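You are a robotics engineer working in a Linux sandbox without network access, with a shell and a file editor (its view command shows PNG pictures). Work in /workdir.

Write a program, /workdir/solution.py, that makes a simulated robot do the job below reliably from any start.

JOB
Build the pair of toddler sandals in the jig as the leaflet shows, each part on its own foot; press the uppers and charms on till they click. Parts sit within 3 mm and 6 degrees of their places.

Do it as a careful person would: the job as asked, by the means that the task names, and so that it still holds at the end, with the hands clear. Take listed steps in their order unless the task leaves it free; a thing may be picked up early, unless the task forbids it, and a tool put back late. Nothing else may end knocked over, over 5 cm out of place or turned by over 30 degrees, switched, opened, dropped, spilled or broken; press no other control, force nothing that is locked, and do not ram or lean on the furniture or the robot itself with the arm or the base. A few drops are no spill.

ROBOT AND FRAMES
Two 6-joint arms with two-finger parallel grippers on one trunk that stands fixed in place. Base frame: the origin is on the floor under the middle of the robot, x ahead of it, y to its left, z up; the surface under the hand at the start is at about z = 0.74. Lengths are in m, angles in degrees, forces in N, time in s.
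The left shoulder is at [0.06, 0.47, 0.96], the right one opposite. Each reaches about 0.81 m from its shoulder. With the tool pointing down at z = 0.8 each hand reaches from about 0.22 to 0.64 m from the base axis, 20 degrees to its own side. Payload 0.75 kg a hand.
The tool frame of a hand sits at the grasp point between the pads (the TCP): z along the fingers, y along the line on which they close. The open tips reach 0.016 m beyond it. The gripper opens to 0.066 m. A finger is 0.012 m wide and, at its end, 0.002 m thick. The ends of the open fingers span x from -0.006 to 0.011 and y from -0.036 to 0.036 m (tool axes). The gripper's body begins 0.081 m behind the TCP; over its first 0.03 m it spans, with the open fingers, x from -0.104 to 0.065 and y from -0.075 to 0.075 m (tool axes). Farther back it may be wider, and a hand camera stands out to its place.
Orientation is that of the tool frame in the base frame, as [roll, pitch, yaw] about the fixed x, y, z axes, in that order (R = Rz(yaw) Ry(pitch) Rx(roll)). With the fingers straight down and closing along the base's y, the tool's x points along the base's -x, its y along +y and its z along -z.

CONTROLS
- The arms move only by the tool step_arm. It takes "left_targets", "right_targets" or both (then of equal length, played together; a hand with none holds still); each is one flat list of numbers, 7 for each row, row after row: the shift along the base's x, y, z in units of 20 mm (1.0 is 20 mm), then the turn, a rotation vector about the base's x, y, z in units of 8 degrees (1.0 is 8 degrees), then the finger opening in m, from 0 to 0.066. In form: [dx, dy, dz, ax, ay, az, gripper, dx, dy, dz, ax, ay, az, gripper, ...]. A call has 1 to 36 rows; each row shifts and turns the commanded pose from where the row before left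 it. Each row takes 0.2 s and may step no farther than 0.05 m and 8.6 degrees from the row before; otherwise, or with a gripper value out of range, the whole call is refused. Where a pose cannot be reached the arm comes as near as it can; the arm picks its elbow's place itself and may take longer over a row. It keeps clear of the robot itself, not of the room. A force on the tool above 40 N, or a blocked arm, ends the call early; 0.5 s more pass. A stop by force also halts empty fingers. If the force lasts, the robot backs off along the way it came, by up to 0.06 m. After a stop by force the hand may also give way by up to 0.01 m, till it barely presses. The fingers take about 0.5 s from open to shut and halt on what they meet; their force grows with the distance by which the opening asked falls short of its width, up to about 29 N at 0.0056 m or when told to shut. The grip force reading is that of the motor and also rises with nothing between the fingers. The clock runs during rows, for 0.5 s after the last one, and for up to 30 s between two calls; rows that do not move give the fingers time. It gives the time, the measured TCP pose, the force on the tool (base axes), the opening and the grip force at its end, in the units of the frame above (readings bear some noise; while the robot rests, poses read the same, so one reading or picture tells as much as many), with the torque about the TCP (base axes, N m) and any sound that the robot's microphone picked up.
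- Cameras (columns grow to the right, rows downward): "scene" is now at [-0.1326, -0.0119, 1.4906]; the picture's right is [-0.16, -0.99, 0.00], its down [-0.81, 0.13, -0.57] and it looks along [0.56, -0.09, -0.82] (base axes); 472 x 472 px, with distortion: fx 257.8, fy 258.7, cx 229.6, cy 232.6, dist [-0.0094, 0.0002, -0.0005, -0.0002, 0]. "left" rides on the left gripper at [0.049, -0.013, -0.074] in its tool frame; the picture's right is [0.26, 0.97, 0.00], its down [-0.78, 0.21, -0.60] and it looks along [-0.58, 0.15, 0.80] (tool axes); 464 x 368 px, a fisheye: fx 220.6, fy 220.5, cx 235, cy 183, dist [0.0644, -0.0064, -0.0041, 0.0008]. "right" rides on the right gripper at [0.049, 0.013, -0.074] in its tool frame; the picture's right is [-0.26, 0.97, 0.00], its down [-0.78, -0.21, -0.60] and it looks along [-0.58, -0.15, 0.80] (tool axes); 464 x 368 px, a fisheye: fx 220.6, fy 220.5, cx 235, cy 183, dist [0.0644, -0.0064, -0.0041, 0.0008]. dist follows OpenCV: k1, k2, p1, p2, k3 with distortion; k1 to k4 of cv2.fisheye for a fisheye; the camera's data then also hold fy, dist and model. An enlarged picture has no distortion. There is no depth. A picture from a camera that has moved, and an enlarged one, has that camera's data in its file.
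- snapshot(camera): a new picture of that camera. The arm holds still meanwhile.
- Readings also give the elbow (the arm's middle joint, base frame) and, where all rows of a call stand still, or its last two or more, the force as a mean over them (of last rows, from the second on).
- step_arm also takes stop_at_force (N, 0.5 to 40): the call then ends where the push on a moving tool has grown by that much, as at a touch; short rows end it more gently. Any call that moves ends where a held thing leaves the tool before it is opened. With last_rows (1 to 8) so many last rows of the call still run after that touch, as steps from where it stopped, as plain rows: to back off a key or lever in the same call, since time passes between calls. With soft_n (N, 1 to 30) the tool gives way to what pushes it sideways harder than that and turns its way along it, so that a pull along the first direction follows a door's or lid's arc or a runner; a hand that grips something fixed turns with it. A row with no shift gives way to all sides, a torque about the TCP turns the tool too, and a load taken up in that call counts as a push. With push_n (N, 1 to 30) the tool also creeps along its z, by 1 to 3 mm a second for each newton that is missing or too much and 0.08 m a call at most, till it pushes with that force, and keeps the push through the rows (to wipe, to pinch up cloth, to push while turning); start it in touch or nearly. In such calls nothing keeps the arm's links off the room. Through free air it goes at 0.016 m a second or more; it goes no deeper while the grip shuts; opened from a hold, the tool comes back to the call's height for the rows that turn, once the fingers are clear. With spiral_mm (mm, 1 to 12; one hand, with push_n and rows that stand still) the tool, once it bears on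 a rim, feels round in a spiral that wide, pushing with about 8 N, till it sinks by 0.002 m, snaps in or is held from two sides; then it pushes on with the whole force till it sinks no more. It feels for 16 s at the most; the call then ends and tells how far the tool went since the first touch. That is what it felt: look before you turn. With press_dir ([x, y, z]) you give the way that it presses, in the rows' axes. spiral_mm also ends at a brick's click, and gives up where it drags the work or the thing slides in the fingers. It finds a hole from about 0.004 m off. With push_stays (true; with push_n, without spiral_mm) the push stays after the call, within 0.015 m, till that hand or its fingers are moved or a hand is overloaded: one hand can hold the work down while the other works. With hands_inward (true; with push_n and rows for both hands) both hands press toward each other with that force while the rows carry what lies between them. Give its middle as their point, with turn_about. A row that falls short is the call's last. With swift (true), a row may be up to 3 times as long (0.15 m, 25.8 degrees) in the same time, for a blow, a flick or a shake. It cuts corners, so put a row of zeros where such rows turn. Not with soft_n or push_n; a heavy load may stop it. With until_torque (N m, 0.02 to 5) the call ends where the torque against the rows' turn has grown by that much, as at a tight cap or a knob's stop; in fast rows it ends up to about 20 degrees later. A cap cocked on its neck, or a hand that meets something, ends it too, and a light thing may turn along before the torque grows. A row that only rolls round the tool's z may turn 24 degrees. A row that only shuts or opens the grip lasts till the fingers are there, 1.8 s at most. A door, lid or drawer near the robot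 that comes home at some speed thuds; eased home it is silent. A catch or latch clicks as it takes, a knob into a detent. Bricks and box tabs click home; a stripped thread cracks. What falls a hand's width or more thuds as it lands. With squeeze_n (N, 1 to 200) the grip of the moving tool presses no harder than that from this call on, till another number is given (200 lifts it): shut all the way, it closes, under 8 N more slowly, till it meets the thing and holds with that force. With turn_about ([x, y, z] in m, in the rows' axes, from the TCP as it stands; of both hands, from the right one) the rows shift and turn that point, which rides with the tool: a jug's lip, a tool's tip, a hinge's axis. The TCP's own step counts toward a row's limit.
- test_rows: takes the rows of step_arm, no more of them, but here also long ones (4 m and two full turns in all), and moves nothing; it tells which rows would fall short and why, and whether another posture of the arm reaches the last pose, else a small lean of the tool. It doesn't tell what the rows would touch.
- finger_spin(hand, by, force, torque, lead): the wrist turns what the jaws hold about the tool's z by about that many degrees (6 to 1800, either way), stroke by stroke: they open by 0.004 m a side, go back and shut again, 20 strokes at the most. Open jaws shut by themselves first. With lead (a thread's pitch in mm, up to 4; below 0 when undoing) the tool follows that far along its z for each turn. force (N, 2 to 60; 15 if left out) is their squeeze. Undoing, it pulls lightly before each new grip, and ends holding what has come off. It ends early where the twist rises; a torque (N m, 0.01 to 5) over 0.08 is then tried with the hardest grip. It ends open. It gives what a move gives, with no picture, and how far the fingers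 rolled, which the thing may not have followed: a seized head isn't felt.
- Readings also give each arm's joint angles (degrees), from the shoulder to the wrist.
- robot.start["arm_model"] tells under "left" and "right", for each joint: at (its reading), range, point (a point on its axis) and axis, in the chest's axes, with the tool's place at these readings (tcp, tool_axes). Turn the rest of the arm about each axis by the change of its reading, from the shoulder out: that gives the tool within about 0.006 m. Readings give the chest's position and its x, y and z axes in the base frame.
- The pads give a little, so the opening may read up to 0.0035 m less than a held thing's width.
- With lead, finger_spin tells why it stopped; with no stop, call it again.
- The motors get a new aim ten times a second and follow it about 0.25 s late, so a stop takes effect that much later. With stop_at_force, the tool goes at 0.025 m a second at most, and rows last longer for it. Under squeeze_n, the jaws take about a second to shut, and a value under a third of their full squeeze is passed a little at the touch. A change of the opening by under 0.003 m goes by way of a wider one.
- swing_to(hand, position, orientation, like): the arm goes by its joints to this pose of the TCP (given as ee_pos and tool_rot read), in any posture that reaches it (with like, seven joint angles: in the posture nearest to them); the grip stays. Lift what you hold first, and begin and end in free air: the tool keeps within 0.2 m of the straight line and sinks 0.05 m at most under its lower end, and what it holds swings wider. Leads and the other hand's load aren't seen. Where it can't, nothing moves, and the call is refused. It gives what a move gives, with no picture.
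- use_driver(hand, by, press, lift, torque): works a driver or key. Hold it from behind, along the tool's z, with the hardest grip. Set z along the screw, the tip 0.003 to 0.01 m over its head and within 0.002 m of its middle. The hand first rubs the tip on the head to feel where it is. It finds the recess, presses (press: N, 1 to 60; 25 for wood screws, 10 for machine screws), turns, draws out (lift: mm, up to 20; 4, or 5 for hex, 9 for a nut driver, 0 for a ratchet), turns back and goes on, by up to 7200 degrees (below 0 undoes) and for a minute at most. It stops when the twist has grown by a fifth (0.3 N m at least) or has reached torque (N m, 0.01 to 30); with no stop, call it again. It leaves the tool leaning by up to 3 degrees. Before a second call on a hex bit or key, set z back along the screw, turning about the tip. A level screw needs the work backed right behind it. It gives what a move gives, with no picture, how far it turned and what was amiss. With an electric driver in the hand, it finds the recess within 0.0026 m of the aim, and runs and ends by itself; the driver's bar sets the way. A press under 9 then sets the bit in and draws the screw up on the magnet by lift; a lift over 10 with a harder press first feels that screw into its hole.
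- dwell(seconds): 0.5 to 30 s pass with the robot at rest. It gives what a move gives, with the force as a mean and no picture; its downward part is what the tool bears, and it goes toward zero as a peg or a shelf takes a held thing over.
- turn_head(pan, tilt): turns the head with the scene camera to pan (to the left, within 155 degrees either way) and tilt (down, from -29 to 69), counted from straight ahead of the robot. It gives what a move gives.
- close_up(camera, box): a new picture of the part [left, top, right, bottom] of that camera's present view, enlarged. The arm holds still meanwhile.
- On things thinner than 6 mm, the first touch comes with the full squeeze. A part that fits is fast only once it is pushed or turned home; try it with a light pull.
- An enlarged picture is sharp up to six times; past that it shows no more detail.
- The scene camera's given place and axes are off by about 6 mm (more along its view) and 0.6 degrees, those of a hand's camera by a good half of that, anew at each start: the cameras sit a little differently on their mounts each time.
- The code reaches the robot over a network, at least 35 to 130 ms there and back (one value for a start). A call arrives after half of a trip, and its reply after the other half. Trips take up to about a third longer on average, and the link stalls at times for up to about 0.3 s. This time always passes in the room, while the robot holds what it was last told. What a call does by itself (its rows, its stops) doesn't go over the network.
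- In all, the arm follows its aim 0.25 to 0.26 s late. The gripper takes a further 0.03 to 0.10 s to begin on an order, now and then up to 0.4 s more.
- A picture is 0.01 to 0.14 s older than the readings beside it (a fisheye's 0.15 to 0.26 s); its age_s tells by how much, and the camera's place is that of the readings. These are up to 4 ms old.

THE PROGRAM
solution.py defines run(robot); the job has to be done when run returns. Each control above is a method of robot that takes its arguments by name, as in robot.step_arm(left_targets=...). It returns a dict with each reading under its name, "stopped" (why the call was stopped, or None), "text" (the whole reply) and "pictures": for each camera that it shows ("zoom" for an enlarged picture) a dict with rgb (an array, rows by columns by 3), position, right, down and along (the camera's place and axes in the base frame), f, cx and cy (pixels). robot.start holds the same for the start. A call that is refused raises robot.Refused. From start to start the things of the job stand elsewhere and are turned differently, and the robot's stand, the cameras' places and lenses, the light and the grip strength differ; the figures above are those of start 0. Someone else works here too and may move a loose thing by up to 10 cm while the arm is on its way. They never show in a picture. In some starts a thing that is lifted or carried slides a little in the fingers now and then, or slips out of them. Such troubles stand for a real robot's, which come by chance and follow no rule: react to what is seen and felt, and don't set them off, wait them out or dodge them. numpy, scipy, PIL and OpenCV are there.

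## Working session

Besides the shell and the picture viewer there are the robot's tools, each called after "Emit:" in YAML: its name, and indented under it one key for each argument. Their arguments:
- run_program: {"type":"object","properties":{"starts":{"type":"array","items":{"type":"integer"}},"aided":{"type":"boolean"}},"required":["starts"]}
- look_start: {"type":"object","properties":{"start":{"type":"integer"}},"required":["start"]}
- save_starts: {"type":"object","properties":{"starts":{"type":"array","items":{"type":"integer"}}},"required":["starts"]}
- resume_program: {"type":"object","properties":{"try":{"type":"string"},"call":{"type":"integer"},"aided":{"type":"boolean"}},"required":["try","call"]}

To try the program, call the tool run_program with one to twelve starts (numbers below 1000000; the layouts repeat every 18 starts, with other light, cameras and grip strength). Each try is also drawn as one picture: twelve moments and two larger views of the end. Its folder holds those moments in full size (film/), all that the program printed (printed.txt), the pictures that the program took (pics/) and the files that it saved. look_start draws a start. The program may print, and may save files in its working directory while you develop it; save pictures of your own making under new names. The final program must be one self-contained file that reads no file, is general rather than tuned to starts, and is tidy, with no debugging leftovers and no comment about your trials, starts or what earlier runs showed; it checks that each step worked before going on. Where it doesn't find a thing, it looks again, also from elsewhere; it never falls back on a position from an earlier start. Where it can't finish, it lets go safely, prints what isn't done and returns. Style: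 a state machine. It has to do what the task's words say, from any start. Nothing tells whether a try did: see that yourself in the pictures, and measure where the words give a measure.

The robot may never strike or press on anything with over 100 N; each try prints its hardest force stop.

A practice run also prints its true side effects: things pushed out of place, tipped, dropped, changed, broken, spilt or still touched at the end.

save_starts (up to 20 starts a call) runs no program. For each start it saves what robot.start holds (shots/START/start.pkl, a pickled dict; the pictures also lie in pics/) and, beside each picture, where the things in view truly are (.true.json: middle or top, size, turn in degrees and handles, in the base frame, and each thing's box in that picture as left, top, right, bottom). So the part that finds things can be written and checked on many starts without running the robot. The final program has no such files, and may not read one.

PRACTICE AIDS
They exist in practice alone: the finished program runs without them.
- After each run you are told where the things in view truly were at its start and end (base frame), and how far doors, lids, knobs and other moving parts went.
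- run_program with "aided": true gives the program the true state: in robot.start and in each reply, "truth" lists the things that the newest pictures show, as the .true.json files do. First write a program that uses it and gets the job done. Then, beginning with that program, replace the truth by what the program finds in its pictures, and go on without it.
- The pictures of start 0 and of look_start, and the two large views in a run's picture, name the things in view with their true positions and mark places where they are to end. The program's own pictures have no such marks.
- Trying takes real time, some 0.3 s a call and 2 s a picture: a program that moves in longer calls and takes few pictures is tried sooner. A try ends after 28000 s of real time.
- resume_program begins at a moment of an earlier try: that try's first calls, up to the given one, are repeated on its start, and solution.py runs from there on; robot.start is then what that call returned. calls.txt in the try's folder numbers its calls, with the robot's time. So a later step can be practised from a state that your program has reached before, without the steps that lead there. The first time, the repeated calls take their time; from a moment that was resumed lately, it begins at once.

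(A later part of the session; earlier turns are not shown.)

```bash
cd /workdir; cat src/70_arm.py; cat src/60_bench.py
```

```text
# ---------------------------------------------------------------- one arm

WIDEST = 0.066
HOVER = 0.06  # the height from which a hand comes straight down to a thing
SAG = np.array([0, 1.6, 0.64, 0.5, 0.45, 0])  # degrees by which gravity pulls each joint off its command
FRICTION = np.array([0.33, 0.42, 0.37, 0.1, 0.07, 0.15])  # degrees by which each joint trails its command
SHOULDER_FRICTION = 0.38  # what the shoulder's load adds to that
STIFFNESS = np.array([200, 270, 230, 60, 120, 25])  # N m to the radian
# what the readings don't tell: the joints' zeros, the arm's stand, the tool's seat and an error that varies with posture
DRIFT = spread(0.9, 0.9, 0.25, 0.25)
UNKNOWNS = np.r_[np.full(6, 1.2), spread(6, 3, 0.15, 0.15), spread(1, 1, 0.3, 0.3), DRIFT]


def read_pose(reply, hand):
    return pose(reply[hand + '_ee_pos'], Rotation.from_euler('xyz', reply[hand + '_tool_rot'], degrees=True).as_matrix())


class Mishap(Exception):
    """A move ended early: the hand met something or lost its load."""


class OutOfReach(Mishap):
    """A move asks for a pose that the arm can't take."""


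class Ear:
    """Keeps count of the snaps that hold. A pop is a snap that comes undone."""

    def __init__(self):
        self.holding, self.clicked = 0, False

    def listen(self, reply):
        for sound in re.findall('snap|click|pop', str(reply.get('heard'))):
            self.holding += -1 if sound == 'pop' else 1
            self.clicked |= sound != 'pop'
        return reply


class Arm:
    """Moves a hand to true poses. Each picture of its camera teaches it how far its readings are off."""

    def __init__(self, robot, hand, ear):
        self.robot, self.hand, self.side, self.ear = robot, hand, SIDES[hand], ear
        self.take(robot.start)
        self.opening = WIDEST
        self.command = read_pose(robot.start, hand)
        self.gain = None
        self.stated_mount = inverse(self.command) @ Picture(robot.start['pictures'][hand]).stated
        self.mount = pose((0.0485, -0.0129 * self.side, -0.074), turn('z', 90 - 14.85 * self.side) @ turn('x', -36.65))
        self.errors, self.covariance, self.looked_at = np.zeros(24), np.diag(UNKNOWNS ** 2), self.q
        self.lag = np.zeros(6)
        self.held, self.hold, self.hold_doubt, self.parked = None, None, None, False

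    def take(self, reply):
        self.reply = self.ear.listen(reply)
        self.q = np.delete(reply[self.hand + '_joint angles'], 2)
        self.read(read_pose(reply, self.hand))
        self.width = reply[self.hand + '_width']
        self.force = np.array(reply[self.hand + '_wrist_force'])

    def read(self, T):
        """Works out the joints' readings from the tool's, which are finer."""
        q = joints_at(self.side, T)
        self.q = q if np.isfinite(q).all() else self.q

    # -- where the tool truly is

    def _memory(self, q):
        return np.exp(-np.sum(((q - self.looked_at) / 35) ** 2))

    def true_at(self, q, errors=None):
        e = self.errors if errors is None else errors
        return twist(e[6:12]) @ tool_at(self.side, q + e[:6]) @ twist(e[12:18] + self._memory(q) * e[18:])

    def tool(self):
        return self.true_at(self.q)

    def joints_for(self, T):
        """The readings at which the tool is truly at T."""
        e = self.errors
        q = self.looked_at
        for _ in range(3):
            q = joints_at(self.side, inverse(twist(e[6:12])) @ T @ inverse(twist(e[12:18] + self._memory(q) * e[18:]))) - e[:6]
        return q

    def reaches(self, T):
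        """Tells whether the tool can get to a pose and rise from it."""
        return all(leeway(self.joints_for(above(T, height))) > 2.5 for height in (0, HOVER))

    def expect(self):
        """Carries the estimate over to the present posture; gives the tool's pose, its slopes and its covariance."""
        keep = np.r_[np.ones(18), np.full(6, self._memory(self.q))]
        self.errors, self.looked_at = self.errors * keep, self.q
        self.covariance = self.covariance * np.outer(keep, keep)
        self.covariance[18:, 18:] += np.diag(DRIFT ** 2) * (1.1 - keep[-1] ** 2)
        T = self.tool()
        slopes = np.array([untwist(inverse(T) @ self.true_at(self.q, self.errors + 1e-5 * d)) / 1e-5 for d in np.eye(24)]).T
        return T, slopes, slopes @ self.covariance @ slopes.T

    def learn(self, expected, seen, covariance):
        T, slopes, before = expected
        gain = self.covariance @ slopes.T @ np.linalg.inv(before)
        self.errors = self.errors + gain @ untwist(inverse(T) @ seen)
        self.covariance = self.covariance - gain @ (before - covariance) @ gain.T
        self.errors[18:] += untwist(inverse(self.tool()) @ seen)

    # -- its camera

    def snapshot(self):
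        time.sleep(0.5)  # a picture is older than the readings
        data = self.ear.listen(self.robot.snapshot(camera=self.hand))['pictures'][self.hand]
        if self.gain is None:
            self.gain = wood_gain(data['rgb'])
        picture = Picture(data, self.gain)
        picture.mount = self.mount
        self.read(picture.stated @ inverse(self.stated_mount))
        MOVES.append(dict(hand=self.hand, late=self.q))  #LOG
        return picture

    def zoom(self, view, eye, point, half):
        """An enlarged picture of what lies within `half` of a point, taken where `view` was."""
        side = min(half * view.sharpness(eye, point), view.size[1] / 2 - 1)
        centre = np.clip(view.where(eye, point), side, view.size - side)
        reply = self.ear.listen(self.robot.close_up(camera=self.hand, box=np.r_[centre - side, centre + side].tolist()))
        picture = Picture(reply['pictures']['zoom'], view.gain)
        picture.mount = self.mount @ inverse(view.stated) @ picture.stated
        return picture

    def fingers(self):
        return Body(fingers_mesh(self.width), np.eye(4), carried=True, mute=True)

    def calibrate(self):
        """Finds how the camera sits on the hand, from the fingers at two openings."""
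        camera, doubt = self.mount, np.diag(spread(3, 3, 0.3, 0.3) ** 2)
        for opening in (WIDEST, 0.012):
            self.grip(opening)
            picture = self.snapshot()
            picture.mount = np.eye(4)
            fingers = Body(fingers_mesh(self.width), np.eye(4))
            camera, doubt = fit([picture], camera, doubt, [fingers], (16, 10, 6, 4, 2.5), spacing=3)
            print('calibrate', self.hand, self.width, fingers.support, untwist(inverse(self.mount) @ camera) * [1e3, 1e3, 1e3, 57.3, 57.3, 57.3])  #LOG
        self.mount = camera

    # -- moving

    def swing(self, T):
        """Goes to a pose by the robot's own means, which also sets the command to a known value."""
        angles = Rotation.from_matrix(T[:3, :3]).as_euler('xyz', degrees=True)
        self.take(self.robot.swing_to(hand=self.hand, position=T[:3, 3].tolist(), orientation=angles.tolist(),
                                      like=np.insert(joints_at(self.side, T), 2, 0).tolist()))
        self.command = T

    def send(self, commands, swift=False, **options):
        """Steps the command through some poses."""
        if not np.isfinite(commands).all():
            raise OutOfReach('a pose is out of reach')
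        rows, scale = [], 3 if swift else 1
        for T in commands:
            distance, angle = gap(self.command, T)
            n = int(max(distance / 0.048, angle / 8.3) / scale) + 1
            spin = np.degrees(Rotation.from_matrix(T[:3, :3] @ self.command[:3, :3].T).as_rotvec())
            rows += [np.r_[(T[:3, 3] - self.command[:3, 3]) / 0.02 / n, spin / 8 / n, self.opening]] * n
            self.command = T
        if swift:
            options['swift'] = True
        for first in range(0, len(rows), 36):
            self.take(self.robot.step_arm(**{self.hand + '_targets': np.ravel(rows[first:first + 36]).tolist()}, **options))
            short = any('out of reach' in key for key in self.reply)
            if self.reply['stopped'] or short:  # the robot has then changed its command
                self.command = tool_at(self.side, self.command_for(self.q, 0))
                raise Mishap(self.reply['stopped']) if self.reply['stopped'] else OutOfReach('the arm fell short')

    def command_for(self, q, way):
        """The command that brings the joints to q when they get there in the given directions."""
        pull = levers(q)
        friction = FRICTION + SHOULDER_FRICTION * np.abs(pull) * (np.arange(6) == 1)
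        return q - SAG * pull + way * friction + self.lag

    def follow(self, path, swift=False):
        """Goes through some sets of joint readings, and ends on a command that lets no joint creep on."""
        steps = np.diff([self.q, *path], axis=0)
        if not (leeway(path[-1]) > 0.7 and np.abs(steps).max() < 90):
            raise OutOfReach('a joint would pass its end')
        ways = np.clip(steps / 0.03, -1, 1)
        start = self.q  #LOG
        commands = [tool_at(self.side, self.command_for(q, way)) for q, way in zip(path, ways)]
        self.send(commands + commands[-1:] * 3 + [tool_at(self.side, self.command_for(path[-1], 0))], swift)
        MOVES.append(dict(hand=self.hand, start=start, path=np.array(path), ways=ways, end=self.q, force=self.force, lag=self.lag, t=self.reply['time']))  #LOG

    def line(self, T, step=0.012):
        """Takes the tool straight to a pose, slowing down at the end."""
        start = self.tool()
        distance, angle = gap(start, T)
        n = int(max(distance / step, angle / 6)) + 2
        shares = np.linspace(0, 1, n + 1)[1:]
        self.follow([self.joints_for(blend(start, T, s)) for s in (shares + np.sin(shares * np.pi / 2)) / 2])

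    def miss(self, T, height_counts=0.5):
        """How far the tool is off a pose; a degree counts as a millimetre."""
        tool = self.tool()
        return np.linalg.norm(np.r_[(T - tool)[:3, 3] * (1, 1, height_counts), gap(T, tool)[1] * MM])

    def settle(self, T, tolerance, height_counts=0.5):
        """Goes to a pose in free air, and corrects what the joints' friction leaves of the way."""
        self.line(T)
        misses = [self.miss(T) / MM]  #LOG
        for slack in (1, 1.3, 1.6, 2):
            if self.miss(T, height_counts) < slack * tolerance:
                break
            self.lag = np.clip(self.lag + 0.4 * (self.joints_for(T) - self.q), -0.25, 0.25)
            self.line(T)
            misses.append(self.miss(T) / MM)  #LOG
        print('      settle', np.array(misses))  #LOG

    def over(self, T):
        """How far the tool is above a pose."""
        return (self.tool() - T)[2, 3]

    def lower(self, T, stride):
        """Goes down to a pose a stride at a time, and ends early where the tool doesn't follow."""
        start = self.over(T)
        for height in np.linspace(start, 0, int(max(start, 0) / stride) + 2)[1:]:
            self.line(above(T, height), step=0.004)
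            if self.over(T) > height + 0.003:
                break

    def rise(self, height):
        self.line(above(self.tool(), height), step=0.015)

    def bearing(self, q, force, way=None):
        """The command at which the tool bears straight down with about this force on what it touches at the readings q."""
        torque = np.degrees(jacobian(self.side, q)[2]) * -force
        way = np.clip(torque, -1, 1) if way is None else way
        return tool_at(self.side, self.command_for(q, way) + np.degrees(torque / STIFFNESS))

    def press(self, force):
        T = self.bearing(self.q, force)
        self.send([blend(self.command, T, 0.5), T, T])

    def rub(self, poses, force, until=None):
        """Draws the tool through some poses, bearing on what it touches, at most till a test holds."""
        path = [self.q] + [self.joints_for(T) for T in poses]
        commands = [self.bearing(q, force, np.clip((q - before) / 0.03, -1, 1)) for before, q in zip(path, path[1:])]
        stretch = 6 if until else len(commands)
        for first in range(0, len(commands), stretch):
            self.send(commands[first:first + stretch])
            if until and until():
                break

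    def wiggle(self, centre, radius, force, until=None):
        """Feels round a pose, at the tool's present height, in a spiral out and in again."""
        t = np.linspace(0, 1, 36)
        spiral = radius * np.sin(np.pi * t) * np.array([np.cos(7 * np.pi * t), np.sin(7 * np.pi * t), 0 * t])
        self.rub([shifted(centre, shift + UP * self.over(centre)) for shift in spiral.T], force, until)

    def grip(self, opening):
        self.opening = float(np.clip(opening, 0, WIDEST))
        self.send([self.command])


# ---------------------------------------------------------------- the bench and what lies on it

# the leaflet's steps in their order, and its charms: the foot and the upper that each one goes on
STEPS = ('outsole', 'midsole', 'ball cushion', 'heel cushion', 'footbed', 'toe cap', 'heel cup', 'strap')
CHARM_PLACES = {'clover': ('L', 'toe cap'), 'star': ('L', 'strap'), 'flower': ('R', 'toe cap'), 'heart': ('R', 'strap')}
SEARCH_ORDER = (('grey', ('jig',)), ('navy', ('toe cap', 'heel cup')), ('orange', ('strap',)), ('teal', ('footbed',)),
                ('cyan', UPPERS), ('brown', ('outsole',)), ('white', ('midsole',)), ('yellow', ('ball cushion', 'star')),
                ('purple', ('heel cushion',)), ('green', ('clover',)), ('pink', ('flower',)), ('red', ('heart',)))
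CONFUSABLE = ({'teal', 'cyan'}, {'brown', 'orange'}, {'orange', 'red'}, {'red', 'pink'})


class Part:
    """A thing of the job. T is its pose in the room, or None while that is not known."""

    def __init__(self, kind, foot):
        self.kind, self.foot = kind, foot
        self.shape = (kind, foot if foot in feet_of(kind) else 'L')
        self.mesh = mesh_for(*self.shape)
        self.name = kind if kind == 'jig' else {'L': 'left ', 'R': 'right '}[foot] + kind
        self.colours = {KINDS[kind][0], 'cyan'} if kind in UPPERS else {KINDS[kind][0]}
        self.small = self.mesh.radius < SMALL
        self.T, self.state, self.support = None, 'loose', 0.0
        self.examined = False  # a hand's camera has told its foot and its lie
        self.fallen = False  # it may lie in any way and on anything
        self.askew = False  # it doesn't lie level
        self.last_seen = None
        self.tries = self.misses = self.faults = 0
        self.shunned = []  # the holds in which it wouldn't stay or go home

    def middle(self):
        return apply(self.T, self.mesh.middle)

    def doubt(self, in_focus):
        """How far a new picture may correct its pose."""
        if self.kind == 'jig':
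            return None
        yaw = np.degrees(1 / (self.mesh.radius / MM))
        if self.state == 'placed':
            return flat_doubt(self.T, 1.5, 2 * yaw, 1.5, yaw) if in_focus else flat_doubt(self.T, 0.4, 0.4 * yaw)
        if in_focus:
            return flat_doubt(self.T, 3, 3 * yaw, 3, 2 * yaw) if self.askew else flat_doubt(self.T, 3, 3 * yaw)
        return flat_doubt(self.T, 1, yaw)


class Bench:
    """The table as the scene camera shows it."""

    def __init__(self, robot):
        self.robot = robot
        self.jig = Part('jig', 'L')
        self.parts = [Part(kind, foot) for kind in STEPS for foot in 'LR']
        self.parts += [Part(kind, foot) for kind, (foot, _) in CHARM_PLACES.items()]
        self.table = self.leaflet = None
        self.blocked = []  # points at which a part could not be set down

    def part(self, kind, foot):
        return next(p for p in self.parts if (p.kind, p.foot) == (kind, foot))

    def known(self):
        return [p for p in [self.jig] + self.parts if p.T is not None and p.state != 'held']

    def fastened(self):
        return [p for p in self.parts if p.state == 'placed' and p.kind in CLICKING]

    def screens(self, point, reach, without=None):
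        """Bodies for the known things round a point, to tell what they hide."""
        return [Body(p.mesh, p.T, mute=True) for p in self.known()
                if p is not without and np.linalg.norm(p.middle() - point) < p.mesh.radius + reach]

    def furniture(self):
        """Outlines and heights of the robot's own stand and of the leaflet."""
        blocks = [(np.array([(-0.1, -1), (0.18, -1), (0.18, 1), (-0.1, 1)]), 0.83)]
        blocks += [(oval((SHOULDER[0], SHOULDER[1] * side), 0.11), 1.05) for side in SIDES.values()]
        if self.leaflet is not None:
            a, b = self.leaflet
            along = (a - b) / np.linalg.norm(a - b)
            back = np.array([along[1], -along[0]])
            a, b = a + 0.012 * along - 0.008 * back, b - 0.012 * along - 0.008 * back
            blocks.append((np.array([a, b, b + 0.17 * back, a + 0.17 * back]), TABLE + 0.33))
        return blocks

    def seat(self, part):
        """Where a part belongs, given where the things that bear it are."""
        if part.kind in CHARMS:
            upper = self.part(CHARM_PLACES[part.kind][1], part.foot)
            return upper.T @ pose(UP * S[upper.kind + ' stud'][2] * MM)
        mirror = np.array([1 if part.foot == 'L' else -1, 1, 1]) * MM
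        if part.kind == 'outsole':
            _, _, thick, foot_x, foot_y, _ = S['jig']
            return self.jig.T @ pose(mirror * (-foot_x, foot_y, thick))
        xy = {'ball cushion': S['ball hole'], 'heel cushion': S['heel hole'], 'toe cap': S['toe cap stud'],
              'strap': S['strap stud'], 'heel cup': pegs()[2].mean(0)}.get(part.kind, (0, 0))
        sole = 'footbed' if part.kind in UPPERS else 'outsole' if part.kind == 'midsole' else 'midsole'
        return self.part(sole, part.foot).T @ pose(mirror * (*xy[:2], 0 if part.kind in CUSHIONS else THICK))

    def seats(self, part):
        """All poses at which a part may be let go over its seat. A cushion falls the rest of the way into its hole."""
        fall = 5.4 * MM if part.kind in CUSHIONS else 0
        return np.array([self.seat(part) @ flat(0, 0, fall, yaw) for yaw in range(0, 360, KINDS[part.kind][1])])

    def seat_near(self, part, T):
        return min((self.seat(part) @ flat(0, 0, 0, yaw) for yaw in range(0, 360, KINDS[part.kind][1])), key=lambda seat: gap(seat, T)[1])

    def overview(self, pan, tilt):
        """Turns the head and finds the table and the leaflet."""
        self.robot.turn_head(pan=pan, tilt=tilt)
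        self.view = Picture(self.robot.snapshot(camera='scene')['pictures']['scene'])
        self.eye, self.view.mount = self.view.stated, np.eye(4)
        self.table, self.leaflet = find_furniture(self.view, self.eye)

    def zoom(self, point, half):
        """An enlarged picture of what lies within `half` of a point."""
        side = half * self.view.sharpness(self.eye, point)
        centre = np.clip(self.view.where(self.eye, point), side, self.view.size - side)
        reply = self.robot.close_up(camera='scene', box=np.r_[centre - side, centre + side].tolist())
        picture = Picture(reply['pictures']['zoom'], self.view.gain)
        picture.mount = inverse(self.view.stated) @ picture.stated
        return picture

    def on_table(self, picture, eye):
        """The pixels that show the table's top or what lies on it, without the leaflet."""
        pixels = np.mgrid[:picture.size[1], :picture.size[0]][::-1].transpose(1, 2, 0)
        xy = picture.ground(eye, pixels[::4, ::4], TABLE + 0.005)[..., :2]
        inside = depth_inside(self.table, xy) > 0.008
        if self.leaflet is not None:
            inside &= depth_inside(np.r_[self.leaflet, self.leaflet[::-1] * 2 - (eye @ picture.mount)[:2, 3]], xy) < -0.015
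        return cv2.resize(inside.astype(np.uint8), tuple(picture.size), interpolation=cv2.INTER_NEAREST) > 0

    def tiles(self, which=slice(None)):
        """Enlarged pictures that cover the table, each with the spot in its middle."""
        along = np.linspace(self.table[:, 1].min() + 0.17, self.table[:, 1].max() - 0.17, 4)
        spots = [np.array([self.table[:, 0].mean() - 0.06, y, TABLE]) for y in along[which]]
        return [(self.zoom(spot, 0.26), spot) for spot in spots]

    def refresh(self, tiles):
        """Searches for the loose parts that are missing or no longer where they were."""
        self.blocked = []
        for part in self.known():
            if part.state == 'loose' and part is not self.jig:
                tile, _ = min(tiles, key=lambda tile: abs(tile[1][1] - part.middle()[1]))
                body = Body(part.mesh, part.T, part.doubt(True))
                fit([tile], self.eye, None, [body, *self.screens(body.middle(), 0.1, part)], (5, 3, 2.5), spacing=3)
                print('      refresh', part.name, round(body.support, 2), body.seen, np.round((body.T - part.T)[:2, 3] / MM, 1))  #LOG
                if body.support < 0.5:
                    part.T = None
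        self.search([p for p in self.parts if p.T is None], tiles)

    def traces(self, picture, eye, part):
        """Points at which a picture shows a colour of a part where nothing known has it; the largest patches first."""
        mask = np.zeros(picture.size[::-1], bool)
        for colour in part.colours:
            alike = {colour}.union(*(pair for pair in CONFUSABLE if colour in pair))
            bodies = [Body(p.mesh, p.T) for p in self.known() if p.colours & alike]
            mask |= (picture.colour_map(COLOUR[colour]) > 0.5) & ~outline_mask(picture, eye, bodies, 4)
        mask = cv2.morphologyEx((mask & self.on_table(picture, eye)).astype(np.uint8), cv2.MORPH_OPEN, np.ones((3, 3), np.uint8))
        scale = part.mesh.radius * picture.sharpness(eye, picture.ground(eye, picture.centre, TABLE))
        return [picture.ground(eye, pixel, TABLE + part.mesh.middle[2]) for pixel in blobs(mask, 0.05 * scale ** 2)[:2]]

    def search(self, wanted, tiles):
        """Looks for some parts that lie upright on the table; gives the pictures in which it found them."""
        for part in wanted:
            part.T, part.examined, part.askew = None, False, False
        bodies = [Body(p.mesh, p.T, mute=True) for p in self.known()]
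        free = [self.on_table(tile, self.eye) & ~outline_mask(tile, self.eye, bodies, 2) for tile, _ in tiles]
        sightings, pictures = [], []
        for colour, kinds in SEARCH_ORDER:
            parts = [p for p in wanted if p.kind in kinds]
            shapes = list(dict.fromkeys(p.shape for p in parts))
            for (tile, spot), unexplained in zip(tiles, free):
                mask = tile.colour_map(COLOUR[colour]) > 0.5
                for _ in range(6):
                    if sum(any(seen[s].score > 0.75 for s in shapes if s in seen) for seen in sightings) >= len(parts):
                        break
                    radius = min(p.mesh.radius for p in parts)
                    scale = radius * tile.sharpness(self.eye, spot)
                    found = blobs(mask & unexplained, 0.12 * scale ** 2)
                    if not found:
                        break
                    mask &= cv2.circle(np.ones(mask.shape, np.uint8), tuple(map(int, found[0])), int(scale / 2), 0, -1) > 0
                    point = tile.ground(self.eye, found[0], TABLE + parts[0].mesh.middle[2])
                    picture = self.zoom(point, max(0.15, 1.5 * radius))
                    matches = self.matches(picture, shapes, point, 0.01 + 0.7 * radius, bodies)
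                    if matches:
                        best = max(matches.values(), key=lambda body: body.score)
                        bodies.append(Body(best.mesh, best.T, mute=True))
                        sightings.append(matches)
                        pictures.append(picture)
                        for (other, _), pixels in zip(tiles, free):
                            pixels &= ~outline_mask(other, self.eye, [best], 3)
        scores = np.array([[seen[p.shape].score if p.shape in seen else 0 for seen in sightings] for p in wanted], ndmin=2)
        for i, j in zip(*linear_sum_assignment(scores, maximize=True)):
            if scores[i, j] > 0.75 * wanted[i].fallen:
                wanted[i].T = sightings[j][wanted[i].shape].T
        self.sightings = sightings  #LOG
        return pictures

    def matches(self, picture, shapes, point, span, bodies):
        """Those of some shapes that fit the picture near a point, other than where something known lies."""
        near = [b for b in bodies if np.linalg.norm(b.middle() - point) < b.mesh.radius + 2 * span + 0.06]
        found = {shape: identify(picture, self.eye, *shape, point, span, near) for shape in shapes}
        return {shape: body for shape, body in found.items() if body and body.score > 0.5
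                and all(np.linalg.norm(body.middle() - b.middle()) > 0.4 * min(b.mesh.radius, body.mesh.radius) for b in near)}

    def calibrate(self, pictures, reaches):
        """Sets the scene camera so that the parts, whose sizes are known, all lie on the table."""
        parts = self.known()
        poses = [flat(*p.T[:2, 3], TABLE, yaw_of(p.T)) for p in parts]
        bodies = [Body(p.mesh, T, flat_doubt(T, 20, 3)) for p, T in zip(parts, poses)]
        self.eye, _ = fit(pictures, self.eye, spread(4, 6, 0.6, 0.6), bodies, reaches, spacing=6)
        for part, body in zip(parts, bodies):
            part.T = body.T
        self.table, self.leaflet = find_furniture(self.view, self.eye)
        return bodies

    def survey(self, pan, tilt):
        """Finds the table, the jig and the parts with the head turned one way; tells whether the jig is in view."""
        self.overview(pan, tilt)
        if self.table is None:
            return False
        pictures = self.search([self.jig], self.tiles(slice(1, 3))) or self.search([self.jig], self.tiles())
        if self.jig.T is None:
            return False
        self.calibrate(pictures, (12, 8, 5, 3, 2.5))
        pictures = self.search(self.parts, self.tiles())
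        self.calibrate(pictures[::2], (4, 3, 2.5, 2.5))
        return True
```

```bash
cd /workdir; cat dev/lg.sh; grep -n "heel cushion" runs/028_start37/log.txt | head -20; ls runs/028_start37 | head -30; cat src/params.json; cat dev/harness.py
```

```text
#!/bin/bash
# lg.sh RUNDIR PATTERN WIDTH
grep -n "${2:-CHOOSE\|REPLAN\|STOP\|stopped\|BACK OFF\|SEARCH\|overlap\|stroked\|scouted\|Error}" runs/$1/log.txt | sed 's/np.float64//g; s/array//g; s/np\.//g; s/ [0-9]*r\]/]/; s/  */ /g' | cut -c1-${3:-150}
17:      refresh left heel cushion 1.0 29 [ 0.1 -0.1]
18:      refresh right heel cushion 0.97 37 [0.2 0.1]
66:      refresh left heel cushion 1.0 29 [-0.1 -0.5]
67:      refresh right heel cushion 0.95 37 [0.2 0.1]
281:[337 636s 893r] CHOOSE left heel cushion [('left', 28, 0.7, [0.44, 0.26], 25), ('left', 28, 0.7, [0.46, 0.05], 25)]
282:[341 648s 901r] examine left heel cushion {'left heel cushion': (np.float64(1.28), False, 0)} [-0.73 -0.49  0.    0.    0.    0.59]
292:      refresh right heel cushion 0.94 36 [-0.1  0.6]
305:[355 666s 917r] SEARCH missing ['left heel cushion']
306:[355 666s 917r] SCOUT left heel cushion [0.44 0.26 0.74] 1
309:      refresh right heel cushion 0.97 34 [-0.1  0.6]
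322:[363 678s 930r] SEARCH missing ['left heel cushion']
323:[363 678s 930r] SCOUT left heel cushion [0.44 0.26 0.74] 1
326:[366 684s 938r] CHOOSE left heel cushion None
327:      refresh right heel cushion 0.94 35 [-0.1  0.6]
340:[371 691s 944r] SEARCH missing ['left heel cushion']
341:[371 691s 944r] SCOUT left heel cushion [ 0.35 -0.08  0.74] 14
343:[373 697s 950r] SCOUT left heel cushion [0.4  0.36 0.74] 13
345:[375 703s 954r] SCOUT left heel cushion [ 0.32 -0.5   0.74] 12
347:[378 711s 960r] SCOUT left heel cushion [ 0.55 -0.5   0.74] 11
349:[380 715s 964r] SCOUT left heel cushion [ 0.32 -0.3   0.74] 10
calls.txt
film
film.png
log.txt
looks
moves.pkl
pics
printed.txt
scouts
solution.py
states
{"outline": [-2.879, -79.934, 7.807, -78.964, 15.178, -75.285, 21.128, -69.018, 24.603, -60.855, 24.225, -52.542, 22.764, -44.672, 22.065, -36.732, 21.587, -28.781, 21.501, -20.847, 21.85, -13.139, 23.583, -5.484, 26.002, 2.019, 28.571, 9.639, 30.721, 17.57, 31.461, 25.795, 31.391, 33.886, 31.257, 41.81, 30.969, 49.821, 30.709, 57.933, 29.021, 66.141, 24.846, 73.37, 18.036, 77.99, 10.18, 79.669, 2.177, 79.638, -5.495, 78.232, -12.707, 75.105, -18.994, 70.617, -23.942, 64.933, -27.217, 58.14, -28.707, 50.55, -29.596, 42.673, -30.72, 34.801, -31.205, 26.94, -31.086, 19.058, -30.418, 11.117, -29.366, 3.255, -28.261, -4.644, -27.168, -12.587, -26.51, -20.628, -25.946, -28.646, -25.501, -36.668, -25.072, -44.673, -24.817, -52.657, -24.217, -60.417, -21.584, -67.785, -16.377, -73.875, -11.764, -76.901], "pegs": [-23.457, 46.651, 25.143, 46.766, -24.031, 5.759, 21.644, 5.761, -19.095, -50.136, 18.182, -50.381], "peg": [2.222, 28.048, 30.818, 2.628], "ball hole": [0.048, 28.743, 14.555, 15.567], "heel hole": [0.14, -52.123, 11.591, 13.58], "ball cushion": [13.7, 14.7], "heel cushion":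 [10.8, 12.8], "star": [11.32, 10.966, 10.062, 8.806, 7.556, 6.568, 6.207], "flower": [11.0, 10.895, 10.587, 10.098, 9.46, 8.717, 7.92], "clover": [10.99, 10.893, 10.65, 10.242, 9.628, 8.827, 7.117], "heart": [0.655, 0.65, 0.0], "socket": [5.376, 8.303], "stud": [7.5, 2.0, 3.5, 5.0], "toe cap": [38.493, -30.586, 30.967, 28.498, 50.024, -28.952, 30.379, 28.17, 60.357, -26.655, 29.834, 25.72, 68.638, -19.931, 27.033, 21.161, 74.603, -13.339, 22.867, 13.649, 79.725, 0.51, 11.119, 1.207], "toe cap shell": [2.88, 2.71, 1.292, 0.49], "toe cap stud": [0.8, 50.75, 30.0], "strap": [-7.809000000000001, -27.665, 22.856, 39.913, 7.601999999999999, -29.599, 27.453, 38.665, 18.948, -30.897, 30.785, 36.742], "strap shell": [2.909, 2.337, 1.366, 1.426], "strap stud": [0.0, 5.76, 40.0], "heel cup": [-27.184, -40.923, 26.212, -26.058, -44.939, 28.837, -26.007, -52.986, 32.89, -25.349, -61.181, 36.602, -22.372, -68.839, 38.194, -16.688, -74.953, 39.456, -9.218, -79.193, 40.393, -0.799, -80.146, 40.623, 7.588, -78.947, 40.346, 14.819, -74.822, 39.642, 20.399, -68.586, 38.27, 23.501, -60.673, 36.619, 23.15, -52.646, 32.921, 21.522, -44.821, 29.002, 20.202, -34.932, 22.566, 20.554, -28.286, 16.814], "heel cup shell": [3.034, 1.059, -2.184], "jig": [109.798, 109.496, 9.782, 56.506, 5.205, 0.379], "jig line": [0.815], "jig pins": [-44.1, 88.7, -91.1, 49.2, -20.7, 49.2, -86.9, -34.8, -29.1, -34.8, -50.9, -78.8, 56.5, 88.7, 20.7, 49.2, 91.1, 49.2, 29.1, -34.8, 86.9, -34.8, 61.5, -78.8], "jig pin": [3.5, 0.0, 3.5, 5.0, 1.2, 9.0], "jig letters": [-28.262, -93.785, 23.992, 24.925, -0.177, -29.516, -93.992, 24.173, 24.32, -0.131], "sole letter L": [-1.399, -21.736, 18.059, 18.764, -0.123], "sole letter R": [-2.49, -21.971, 17.198, 17.625, 0.007], "toe cap letters L": [-16.069, 50.823, 12.349, 9.925,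 0.98, 17.967, 50.958, 12.352, 10.07, 0.426], "toe cap letters R": [-16.607, 50.781, 10.697, 8.486, 0.926, 17.644, 50.693, 10.643, 8.329, -0.011], "strap letters L": [-17.521, 5.603999999999999, 12.356, 9.122, -0.802, 15.957, 5.603, 12.351, 11.346, 2.521], "strap letters R": [-17.727, 5.4799999999999995, 10.873, 8.091, -0.157, 15.302, 5.651, 10.624, 9.231, 1.42], "heel cup letter L": [-2.871, 19.133, 19.633, 17.587, 0.079], "heel cup letter R": [-1.773, 18.802, 17.56, 20.32, 0.116], "finger": [16.516, -1.875, 7.832, -0.004, 2.166, -22.446, -16.341, 15.438, 4.078, 19.705, -36.338, -21.478, 18.319, 5.515, 25.053, -41.444, -23.346, 23.207, 6.034, 25.375, -45.703, -24.885, 26.517, 6.479, 25.836, -50.321, -26.697, 26.894, 6.984, 26.31, -54.283, -26.414, 25.095, 7.404, 26.753, -57.017, -24.014, 22.183, 7.97, 27.057, -58.503, -19.394, 18.408, 7.85, 26.938, -80.4, -19.279, 18.523, 7.85, 26.938], "glyph L": [-7.289, -10.16, 7.187, -10.175, 7.178, -6.668, -3.169, -6.639, -3.005, 10.037, -7.147, 10.016], "glyph R": [-9.259, -10.038, -4.875, -10.02, -4.94, -2.414, -0.236, -2.496, 4.363, -10.063, 9.253, -10.029, 3.906, -1.719, 6.88, 0.151, 8.128, 3.986, 7.021, 7.62, 4.412, 9.535, 0.814, 10.068, -9.292, 10.029], "glyph R eye": [-4.959, 0.922, 0.609, 0.97, 2.937, 1.633, 3.832, 3.806, 2.992, 5.956, 0.392, 6.624, -4.966, 6.671]}import pickle, glob, os, sys, traceback
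np.set_printoptions(precision=2,suppress=True,linewidth=220)
MOVES=[]
cv2.setNumThreads(1)
TNAME={'instep strap':'strap'}
def _kind(name):
    if name.endswith('cushion'): return name,None
    if 'charm' in name: return next((c for c in CHARMS if c in name),name),None
    if name.split()[0] not in ('left','right'): return name,None
    k=name.split(' ',1)[1]; return TNAME.get(k,k),name[0].upper()
class Spy:
    def __init__(s,robot): s._r=robot; s.calls=0; s.start=robot.start; s.Refused=robot.Refused; s.time=robot.start['time']; s.truth=None; s.keys=set(robot.start); s.trail=[]
    def __getattr__(s,name):
        f=getattr(s._r,name)
        def g(**k):
            s.calls+=1; r=f(**k); s.time=r.get('time',s.time)
            if r.get('truth') is not None and r.get('pictures'): s.truth=r['truth']
            new={k for k in set(r)-s.keys if 'times' not in k and 'joints allow' not in k and 'mean' not in k and k!='taken'}
            if new: print('NEW KEYS',{n:str(r[n])[:100] for n in new}); s.keys|=new
            for l in r.get('text','').split('\n'):
                if any(w in l for w in ('click','sound','heard','thud','slip')): print(f'   [{s.calls}] TEXT',l[:200])
            if r.get('stopped'): print(f'   [{s.calls}] STOP',r['stopped'])
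            return r
        return g
class DevJob(Job):
    nlook=0
    def log(s,*a): print(f'[{s.spy.calls} {s.spy.time:.0f}s {time.time()-s.t0:.0f}r]',*a,flush=True)
    def off(s,D):
        d=untwist(D); return np.r_[d[:3]/MM,np.degrees(d[3:])]
    def true_of(s,p,T):
        tr=s.spy.truth
        if not tr: return None
        if isinstance(tr,dict): tr=tr.get('things',tr)
        c=[t for t in tr if _kind(t['name'])[0]==p.kind and _kind(t['name'])[1] in (None,p.foot)]
        if not c: return None
        m=apply(T,p.mesh.middle); return min(c,key=lambda t:np.linalg.norm(np.array(t['centre'])-m))
    def vs_truth(s,p,T):
        t=s.true_of(p,T)
        if t is None: return ''
        m=apply(T,p.mesh.middle)
        return f"true-est {(np.array(t['centre'])-m)/MM} yaw {wrap(t['yaw']-yaw_of(T),KINDS[p.kind][1]):.1f} tilt {t['tilt']}"
    def log_look(s,arm,pictures,expected,eye,bodies,subject,blur):
        msg=f"look#{s.nlook} {arm.hand} blur {blur:.1f} d {s.off(inverse(expected[0])@eye)} "+' '.join(f"{p.foot}{p.kind[:4]}:{b.support:.2f}/{b.seen}" for p,b in bodies.items() if b.seen>10 and p is not subject)
        if subject in bodies:
            b=bodies[subject]
            if b.carried: msg+=f"\n      held {b.support:.2f}/{b.seen} moved {s.off(inverse(arm.hold)@b.T)} {s.vs_truth(subject,eye@b.T)}"
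            else: msg+=f"\n      focus {b.support:.2f}/{b.seen} moved {s.off(inverse(subject.T)@b.T)} {s.vs_truth(subject,b.T)}"
        s.log(msg)
        D=dict(pics=[{k:v for k,v in p.__dict__.items() if k not in('rgb','_maps')} for p in pictures],expected=expected,eye=eye,q=arm.q,hand=arm.hand,width=arm.width,truth=s.spy.truth,
               parts=[(p.kind,p.foot,p.shape,p.state,p.T,b.T,b.doubt) for p,b in bodies.items() if not b.carried],focus=subject and not arm.held and (subject.kind,subject.foot),
               held=arm.held and (arm.held.shape,arm.hold,bodies[arm.held].T,bodies[arm.held].doubt),calls=s.spy.calls)
        os.makedirs('looks',exist_ok=True); pickle.dump(D,open(f'looks/{s.nlook:03d}.pkl','wb')); s.nlook+=1
    def log_scout(s,picture,eye,point,body):
        s.log('scouted',point,body and (round(body.score,2),round(body.support,2),body.askew,round(tilt_of(body.T)),body.middle()),body and s.vs_truth(s.part,body.T))
        os.makedirs('scouts',exist_ok=True); s.nscout+=1
        pickle.dump(dict(pic={k:v for k,v in picture.__dict__.items() if k not in('rgb','_maps')},eye=eye,point=point,T=body and body.T,shape=s.part.shape,width=s.arm.width,truth=s.spy.truth,known=[(p.kind,p.foot,p.state,p.T) for p in s.bench.known()],table=s.bench.table,leaflet=s.bench.leaflet),open(f'scouts/{s.nscout:03d}.pkl','wb'))
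    nscout=0
    PLAIN=(np.ndarray,int,float,str,bool,type(None),np.floating,np.integer,np.bool_)
    def dump(s):
        pl=lambda o:{k:v for k,v in o.__dict__.items() if isinstance(v,s.PLAIN)}
        b=s.bench
        D=dict(time=s.spy.time,calls=s.spy.calls,job={k:v for k,v in pl(s).items() if k!='t0'},bench=pl(b),view={k:v for k,v in b.view.__dict__.items() if k!='_maps'},parts=[pl(p) for p in [b.jig]+b.parts],arms=[pl(a) for a in s.arms],
               pos=[a.reply[a.hand+'_ee_pos'] for a in s.arms],arm=s.arm and s.arm.hand)
        os.makedirs('states',exist_ok=True); pickle.dump(D,open(f'states/{s.spy.calls:04d}.pkl','wb')); pickle.dump(MOVES,open('moves.pkl','wb'))
    def restore(s,start):
        best=None
        for f in sorted(glob.glob('/workdir/runs/*/states/*.pkl'),key=os.path.getmtime)[::-1][:400]:
            D=pickle.load(open(f,'rb'))
            e=abs(D['time']-start['time'])/1000+min(np.linalg.norm(np.subtract(p,start[h+'_ee_pos'])) for p,h in zip(D['pos'],SIDES) if h==(D['arm'] or 'left'))
            if best is None or e<best[0]-1e-9: best=(e,f,D)
        e,f,D=best; print('RESTORE',f,e); b=s.bench
        s.__dict__.update(D['job']); b.__dict__.update(D['bench']); b.view=Picture.__new__(Picture); b.view.__dict__.update(D['view'],_maps={})
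        b.jig.__dict__.update(D['parts'][0])
        for d in D['parts'][1:]: b.part(d['kind'],d['foot']).__dict__.update(d)
        if int(f.split('/')[3][:3])<=20:
            for p in b.parts:
                if p.T is not None and p.kind=='toe cap': p.T=p.T@pose(np.array([-0.3*(1 if p.foot=='L' else -1),-2.4,0])*MM)
        for a,d in zip(s.arms,D['arms']): a.__dict__.update(d); a.take(start)
        s.ear.holding=len(b.fastened())
        s.spy.calls=D['calls']; s.arm=next((a for a in s.arms if a.hand==D['arm']),None)
    def choose(s):
        s.dump()
        if STOP_AFTER and s.bench.part(*STOP_AFTER).state=='placed': return s.finish
        if ORDER: s.bench.parts=sorted(s.bench.parts,key=lambda p:ORDER(p,s))
        if s.spy.time>LIMIT or s.mishaps>5: print('HARD STOP'); return None
        return Job.choose(s)
LIMIT=2300; STOP_AFTER=None; ORDER=None
def run(robot):
    spy=Spy(robot)
    if robot.start['time']>0.5: spy.start=dict(robot.start,pictures=pickle.load(open('/workdir/shots/0/start.pkl','rb'))['pictures'])
    job=DevJob(spy); job.spy=spy; job.t0=time.time()
    out=sys.stdout; sys.stdout=open('log.txt','w',buffering=1)
    try:
        if robot.start['time']>0.5:
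            job.restore(robot.start); job.prepare=job.choose
        job.run()
    except Exception: traceback.print_exc(file=sys.stdout); traceback.print_exc(file=out,limit=-3)
    sys.stdout=out; print(open('log.txt').read().strip().split('\n')[-1][:300])
    pickle.dump(MOVES,open('moves.pkl','wb'))
```

```bash
cd /workdir; cat src/30_shapes.py; cat dev/exp_drop.py dev/exp_b.py dev/mk.py
```

```text
# ---------------------------------------------------------------- the parts' shapes
# All in mm for the left foot, in the axes of its sole: x to the right, y to the toe. The right foot is its mirror.

#PARAMS
THICK, ROUNDING = 8.0, 2.5  # of the flat parts, and of a cushion's edges
# each charm's colour, its number of lobes and the direction of the first one
CHARMS = {'clover': ('green', 4, 45), 'star': ('yellow', 5, 90), 'flower': ('pink', 6, 0), 'heart': ('red', 1, -90)}


def sole_outline(n=96):
    points = np.reshape(S['outline'], (-1, 2))
    spline = CubicSpline(np.arange(len(points) + 1), np.r_[points, points[:1]], bc_type='periodic')
    return spline(np.linspace(0, len(points), n, endpoint=False))


def pegs():
    return np.reshape(S['pegs'], (3, 2, 2))


def level(z):
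    return lambda xy, lift: ring(xy, z + lift)


def sole_mesh(kind, foot):
    mesh = Mesh()
    colour = {'outsole': 'brown', 'midsole': 'white', 'footbed': 'teal'}[kind]
    mesh.prism(sole_outline(), 0, THICK, colour, 'any' if kind == 'midsole' else None)
    mesh.letter(foot, S['sole letter ' + foot], level(THICK), 'black' if kind == 'midsole' else 'white', colour)
    peg, shoulder, tip, hole = S['peg']
    for centre in pegs().reshape(-1, 2):
        if kind == 'outsole':
            mesh.post(centre, [(peg, THICK), (peg, shoulder), (0.5, tip)], colour, n=8)
        else:
            mesh.sheet(oval(centre, hole, n=12), THICK + 0.05, 'any', drawn=True)
    if kind == 'midsole':
        for x, y, a, b in (S['ball hole'], S['heel hole']):
            mesh.sheet(oval((x, y), a, b, 32), THICK + 0.05, 'any', drawn=True)
    return mesh.finish(foot)


def cushion_mesh(kind):
    mesh = Mesh()
    colour = 'yellow' if kind == 'ball cushion' else 'purple'
    profile = [(0.7, 0), (0, 0.7), (0, THICK - 0.7), (0.7, THICK + 0.1)]
    mesh.skin([ring(oval((0, 0), *(S[kind] - inset), n=40), z) for inset, z in profile], colour)
    mesh.sheet(oval((0, 0), *(S[kind] - 0.7), n=40), THICK + 0.1, colour)
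    return mesh.finish()


def charm_outline(kind):
    """A charm as it is worn. The radii of a lobed one run from the middle of a lobe to the notch beside it."""
    _, lobes, first_lobe = CHARMS[kind]
    if kind == 'heart':
        t = np.linspace(2 * np.pi, 0, 48, endpoint=False)
        wide, tall, lift = S[kind]
        rise = 13 * np.cos(t) - 5 * np.cos(2 * t) - 2 * np.cos(3 * t) - np.cos(4 * t)
        return np.c_[wide * 16 * np.sin(t) ** 3, tall * rise + lift]
    period = np.r_[S[kind], S[kind][-2:0:-1]]
    angles = np.radians(first_lobe) + np.linspace(0, 2 * np.pi, len(period) * lobes, endpoint=False)
    return np.tile(period, lobes)[:, None] * np.c_[np.cos(angles), np.sin(angles)]


def charm_mesh(kind):
    mesh = Mesh()
    mesh.prism(charm_outline(kind), 0, THICK, CHARMS[kind][0])
    return mesh.finish()


def add_sockets(mesh, row, colour):
    radius, height = S['socket']
    for centre in pegs()[row]:
        mesh.post(centre, [(radius, 0), (radius, height)], colour, n=12)


def arched_mesh(kind, foot):
    """A toe cap or strap: arches across the sole, lined and trimmed in cyan, with a stud on top."""
    colour, row = ('navy', 0) if kind == 'toe cap' else ('orange', 1)
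    stations = np.reshape(S[kind], (-1, 4))
    ys = stations[:, 0]
    section = PchipInterpolator(ys, stations[:, 1:])
    power, wall, trim, front_trim = S[kind + ' shell']
    t = np.linspace(0, np.pi, 21)
    t = t - 0.35 * np.sin(2 * t)
    across, up = np.sign(np.cos(t)) * np.abs(np.cos(t)) ** (2 / power), np.abs(np.sin(t)) ** (2 / power)

    def arch(y, inset=0.0):
        left, right, height = section(y)
        half = (right - left) / 2 - inset
        return np.c_[(left + right) / 2 + half * across, np.full(len(t), y), max(height - inset, 0.1) * up]

    def on_top(xy, lift):
        left, right, height = section(xy[:, 1]).T
        u = np.abs(2 * xy[:, 0] - left - right) / (right - left)
        return ring(xy, height * (1 - u ** power) ** (1 / power) + lift)

    inner = np.r_[ys[0], ys[0] + trim, (ys[:-1] + ys[1:]) / 2, ys[1:-1], ys[-1] - front_trim, ys[-1]]
    inner = np.sort(inner)
    mesh = Mesh()
    outside = ['cyan'] + [colour] * (len(inner) - 3) + ['cyan']
    mesh.skin([arch(ys[0], wall)] + [arch(y) for y in inner] + [arch(y, wall) for y in ys[::-1]],
              ['cyan'] + outside + ['cyan'] * len(ys), closed=False)
    add_sockets(mesh, row, colour)
    x, y, seat = S[kind + ' stud']
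    disc, stud, shoulder, tip = S['stud']
    mesh.post((x, y), [(disc, seat - 4), (disc, seat)], colour, n=16)
    mesh.post((x, y), [(stud, seat), (stud, seat + shoulder), (stud / 2, seat + tip)], colour)
    for layout in S[kind + ' letters ' + foot].reshape(2, -1):
        mesh.letter(foot, layout, on_top, 'white', colour)
    return mesh.finish(foot, (x, y, 0))


def heel_cup_mesh(foot):
    """An upright wall round the heel."""
    table = np.reshape(S['heel cup'], (-1, 3))
    path = CubicSpline(np.arange(len(table)), table)(np.linspace(0, len(table) - 1, 2 * len(table) - 1))
    tangent = np.gradient(path[:, :2], axis=0)
    out = tangent[:, ::-1] * (1, -1) / np.linalg.norm(tangent, axis=1, keepdims=True)
    wall, trim, lean = S['heel cup shell']
    xy, top = path[:, :2], path[:, 2]
    high = xy + out * (lean * top / 40)[:, None]
    rings = [ring(xy, 0), ring(high, top - trim), ring(high, top), ring(high - wall * out, top), ring(xy - wall * out, 0)]
    mesh = Mesh()
    mesh.skin(rings, ['navy', 'cyan', 'cyan', 'cyan'], closed=False)
    add_sockets(mesh, 2, 'navy')
    back = np.abs(xy[:, 0]) < 19

    def on_back(xz, lift):
        return np.c_[xz[:, 0], np.interp(xz[:, 0], xy[back, 0], xy[back, 1]) - lean * xz[:, 1] / 40 - 0.2 - lift, xz[:, 1]]

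    mesh.letter(foot, S['heel cup letter ' + foot], on_back, 'white', 'navy')
    return mesh.finish(foot, (*pegs()[2].mean(0), 0))


def jig_mesh():
    """The jig's plate with its printed outlines."""
    mesh = Mesh()
    half_x, half_y, thick, foot_x, foot_y, line = S['jig']
    plate = np.array([(-half_x, -half_y), (half_x, -half_y), (half_x, half_y), (-half_x, half_y)])
    mesh.prism(plate, -thick, 0, 'grey')
    outline = sole_outline()
    width = S['jig line'][0]
    for side in (1, -1):
        bands = [(outline + d * normals(outline) + (-foot_x, foot_y)) * (side, 1) for d in (line - width, line + width)]
        mesh.skin([ring(band, 0.05) for band in bands], 'white')
    for centre in S['jig pins'].reshape(-1, 2):
        mesh.post(centre, S['jig pin'].reshape(-1, 2), 'any', n=8)
    left, right = S['jig letters'].reshape(2, -1)
    mesh.letter('L', left, level(0), 'white', 'grey')
    mesh.letter('R', right, lambda xy, lift: ring(xy * (-1, 1), lift), 'white', 'grey')
    return mesh.finish(origin=(0, 0, -thick))


@lru_cache(maxsize=None)
def mesh_for(kind, foot):
    if kind == 'jig':
        return jig_mesh()
    if kind in ('outsole', 'midsole', 'footbed'):
        return sole_mesh(kind, foot)
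    if kind in ('toe cap', 'strap'):
        return arched_mesh(kind, foot)
    if kind == 'heel cup':
        return heel_cup_mesh(foot)
    return charm_mesh(kind) if kind in CHARMS else cushion_mesh(kind)


def finger_sections(opening):
    """Cross-sections of both fingers in the tool's axes, from the tip back."""
    z, back, front, inner, outer = np.reshape(S['finger'], (-1, 5)).T
    corners = np.array([(back, inner, z), (front, inner, z), (front, outer, z), (back, outer, z)]).transpose(2, 0, 1)
    return [(corners + (0, opening / MM / 2, 0)) * (1, side, 1) for side in (1, -1)]


def fingers_mesh(opening):
    mesh = Mesh()
    for sections in finger_sections(opening):
        mesh.skin(np.r_[[np.tile(sections[0].mean(0), (4, 1)) + 0.01 * (sections[0] - sections[0].mean(0))], sections], 'black')
    return mesh.finish()
_seat=Bench.seat
def nominal(b,part):
    keep={p:p.T for p in b.parts}
    for p in b.parts:
        if p.state!='placed' and p is not part and p.foot==part.foot and (STEPS+tuple(CHARMS)).index(p.kind)<(STEPS+tuple(CHARMS)).index(part.kind): p.T=_seat(b,p)
    T=_seat(b,part)
    for p in b.parts: p.T=keep[p]
    return T
def drive(s,state,stop,limit):
    t0=s.spy.time
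    while state and not stop(state):
        if s.spy.time>t0+limit and not any(a.held for a in s.arms): s.log('TEST TIMEOUT'); return None
        try: state=state()
        except (Mishap,s.robot.Refused) as m: print('stopped:',m); state=s.recover
    return state
def first(s,part):
    s.bench.parts=sorted(s.bench.parts,key=lambda p:(p is not part,(STEPS+tuple(CHARMS)).index(p.kind)))
def put(s,kind,foot):
    part=s.bench.part(kind,foot); first(s,part)
    drive(s,s.choose,lambda st:st==s.choose and part.state=='placed',400); return part
def twists(s,part,combos):
    global TWIST_FORCE
    sign=1
    for opening,force in combos:
        TWISTING[part.kind],TWIST_FORCE=opening,force; s.part=part
        seat=s.bench.seat_near(part,part.T); t=s.true_of(part,seat); y0=wrap(t['yaw']-yaw_of(seat),180) if t else 0
        a=-14*(np.sign(y0) or 1)
        part.T,s.nudge=seat,seat@flat(0,0,0,a)@inverse(seat)
        drive(s,s.tamp,lambda st:st==s.inspect,100); s.look(s.arm,part,close=True); part.T=seat
        t=s.true_of(part,seat); y1=wrap(t['yaw']-yaw_of(seat),180) if t else np.nan
        s.log('TWIST',part.kind,opening,force,'asked',a,'from %.1f to %.1f share %.2f'%(y0,y1,(y1-y0)/a))
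def topple(s,kind,foot,swing,height,where=None,axis='y'):
    part=s.bench.part(kind,foot); first(s,part); s.log('TEST',part.name,swing,height,where)
    if drive(s,s.choose,lambda st:st==s.carry,200) is None: return
    arm,b=s.arm,s.bench; ter=Terrain(b)
    spots=resting_places(b,ter,b.part('heel cup','L'))[:,:3,3] if where is None else [b.jig.T[:3,3]*(1,1,0)+(where[0],where[1],TABLE+0.025)]
    options=[]
    for xy in np.unique(np.round(spots,2),axis=0):
        room=min(np.linalg.norm((p.middle()-xy)[:2])-p.mesh.radius for p in b.known())
        for yaw in range(0,360,30):
          for sg in (1,-1):
            R=turn('z',yaw)@inverse(arm.hold)[:3,:3]@turn(axis,sg*swing)@arm.hold[:3,:3]
            tool=lying(part.mesh,xy,R,xy[2]+height)@inverse(arm.hold); c=strain(arm.side,tool)
            if np.isfinite(c) and abs(xy[1])<0.45 and xy[0]>0.3: options.append((c-20*min(room,0.08),tool))
    for _,tool in sorted(options,key=lambda o:o[0]):
        if ter.body_room(arm.side,tool)>0.015 and arm.reaches(tool): break
    else: s.log('no drop pose'); tool=arm.tool()
    s.travel(arm,above(tool,0.03)); arm.line(tool); arm.grip(WIDEST); arm.held=None
    part.state,part.fallen,part.T,part.last_seen='loose',True,None,tool[:3,3]; arm.rise(HOVER); s.look(arm)
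    t=s.true_of(part,tool); s.log('DROPPED',part.name,t and (t['centre'],t['tilt']))
    st=drive(s,s.search,lambda st:st==s.carry and len(s.leg.route[0])==5 or st==s.finish or part.state=='placed',350)
    s.log('RESULT',part.name,st and st.__name__,part.T is not None and s.vs_truth(part,part.T))
    if st==s.carry:
        s.look(s.arm); s.log('   held as',s.vs_truth(part,s.arm.tool()@s.arm.hold))
        s.leg=Leg(s.leg.arm,s.leg.grasp,s.leg.wide,s.leg.wide,part.T,False); s.leg.route=['back']
        drive(s,s.carry,lambda st:st==s.choose,100)
    elif part.T is None: part.state,part.T='placed',nominal(b,part)
def _c(s):
    if hasattr(s,'begun'): s.dump(); return Job.choose(s)
    s.begun=True; SCRIPT(s); return s.finish
DevJob.choose=_c
def slide(s,kind,foot,angle):
    part=s.bench.part(kind,foot); first(s,part); s.log('TEST slide',part.name,angle)
    if drive(s,s.choose,lambda st:st==s.carry,200) is None: return
    arm=s.arm; arm.line(above(s.taken_at,0.002))
    lean=np.degrees(np.arcsin(s.leg.grasp.T[2,0]))
    T=above(s.taken_at,0.002)@pose((0,0,.012))@pose(R=turn('y',-angle))@pose((0,0,-.012))
    if arm.reaches(T): arm.line(T)
    else: s.log('cannot slide')
    arm.rise(HOVER)
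    drive(s,s.carry,lambda st:st==s.choose and part.state=='placed',300); s.log('RESULT',part.name,part.state,s.vs_truth(part,part.T))
def SCRIPT(s):
    b=s.bench; k=int(abs(b.jig.T[0,3])*1e4)%2
    slide(s,'outsole','RL'[k],45)
    Bench.seat=nominal
    tests=[('toe cap','R',70,0.03),('flower','R',65,0.06),('strap','L',60,0.04),('star','L',70,0.08),('heel cup','L',70,0.03)]
    for t in (tests if k else tests[::-1]):
        if s.spy.time<1300: topple(s,*t)
import sys,glob,json,numpy as np
# usage: mk.py upto extra files or =code lines...
upto=int(sys.argv[1])
txt=''.join(open(f).read() for f in sorted(glob.glob('/workdir/src/[0-9]*.py')) if int(f.split('/')[-1][:2])<=upto)
P=json.load(open('/workdir/src/params.json'))
txt=txt.replace('#PARAMS','S = {k: np.array(v, float) for k, v in '+repr(P)+'.items()}')
for f in sys.argv[2:]: txt+='\n\n'+(f[1:]+'\n' if f[0]=='=' else open(f).read())
open('/workdir/solution.py','w').write(txt)
compile(txt,'solution.py','exec')
```

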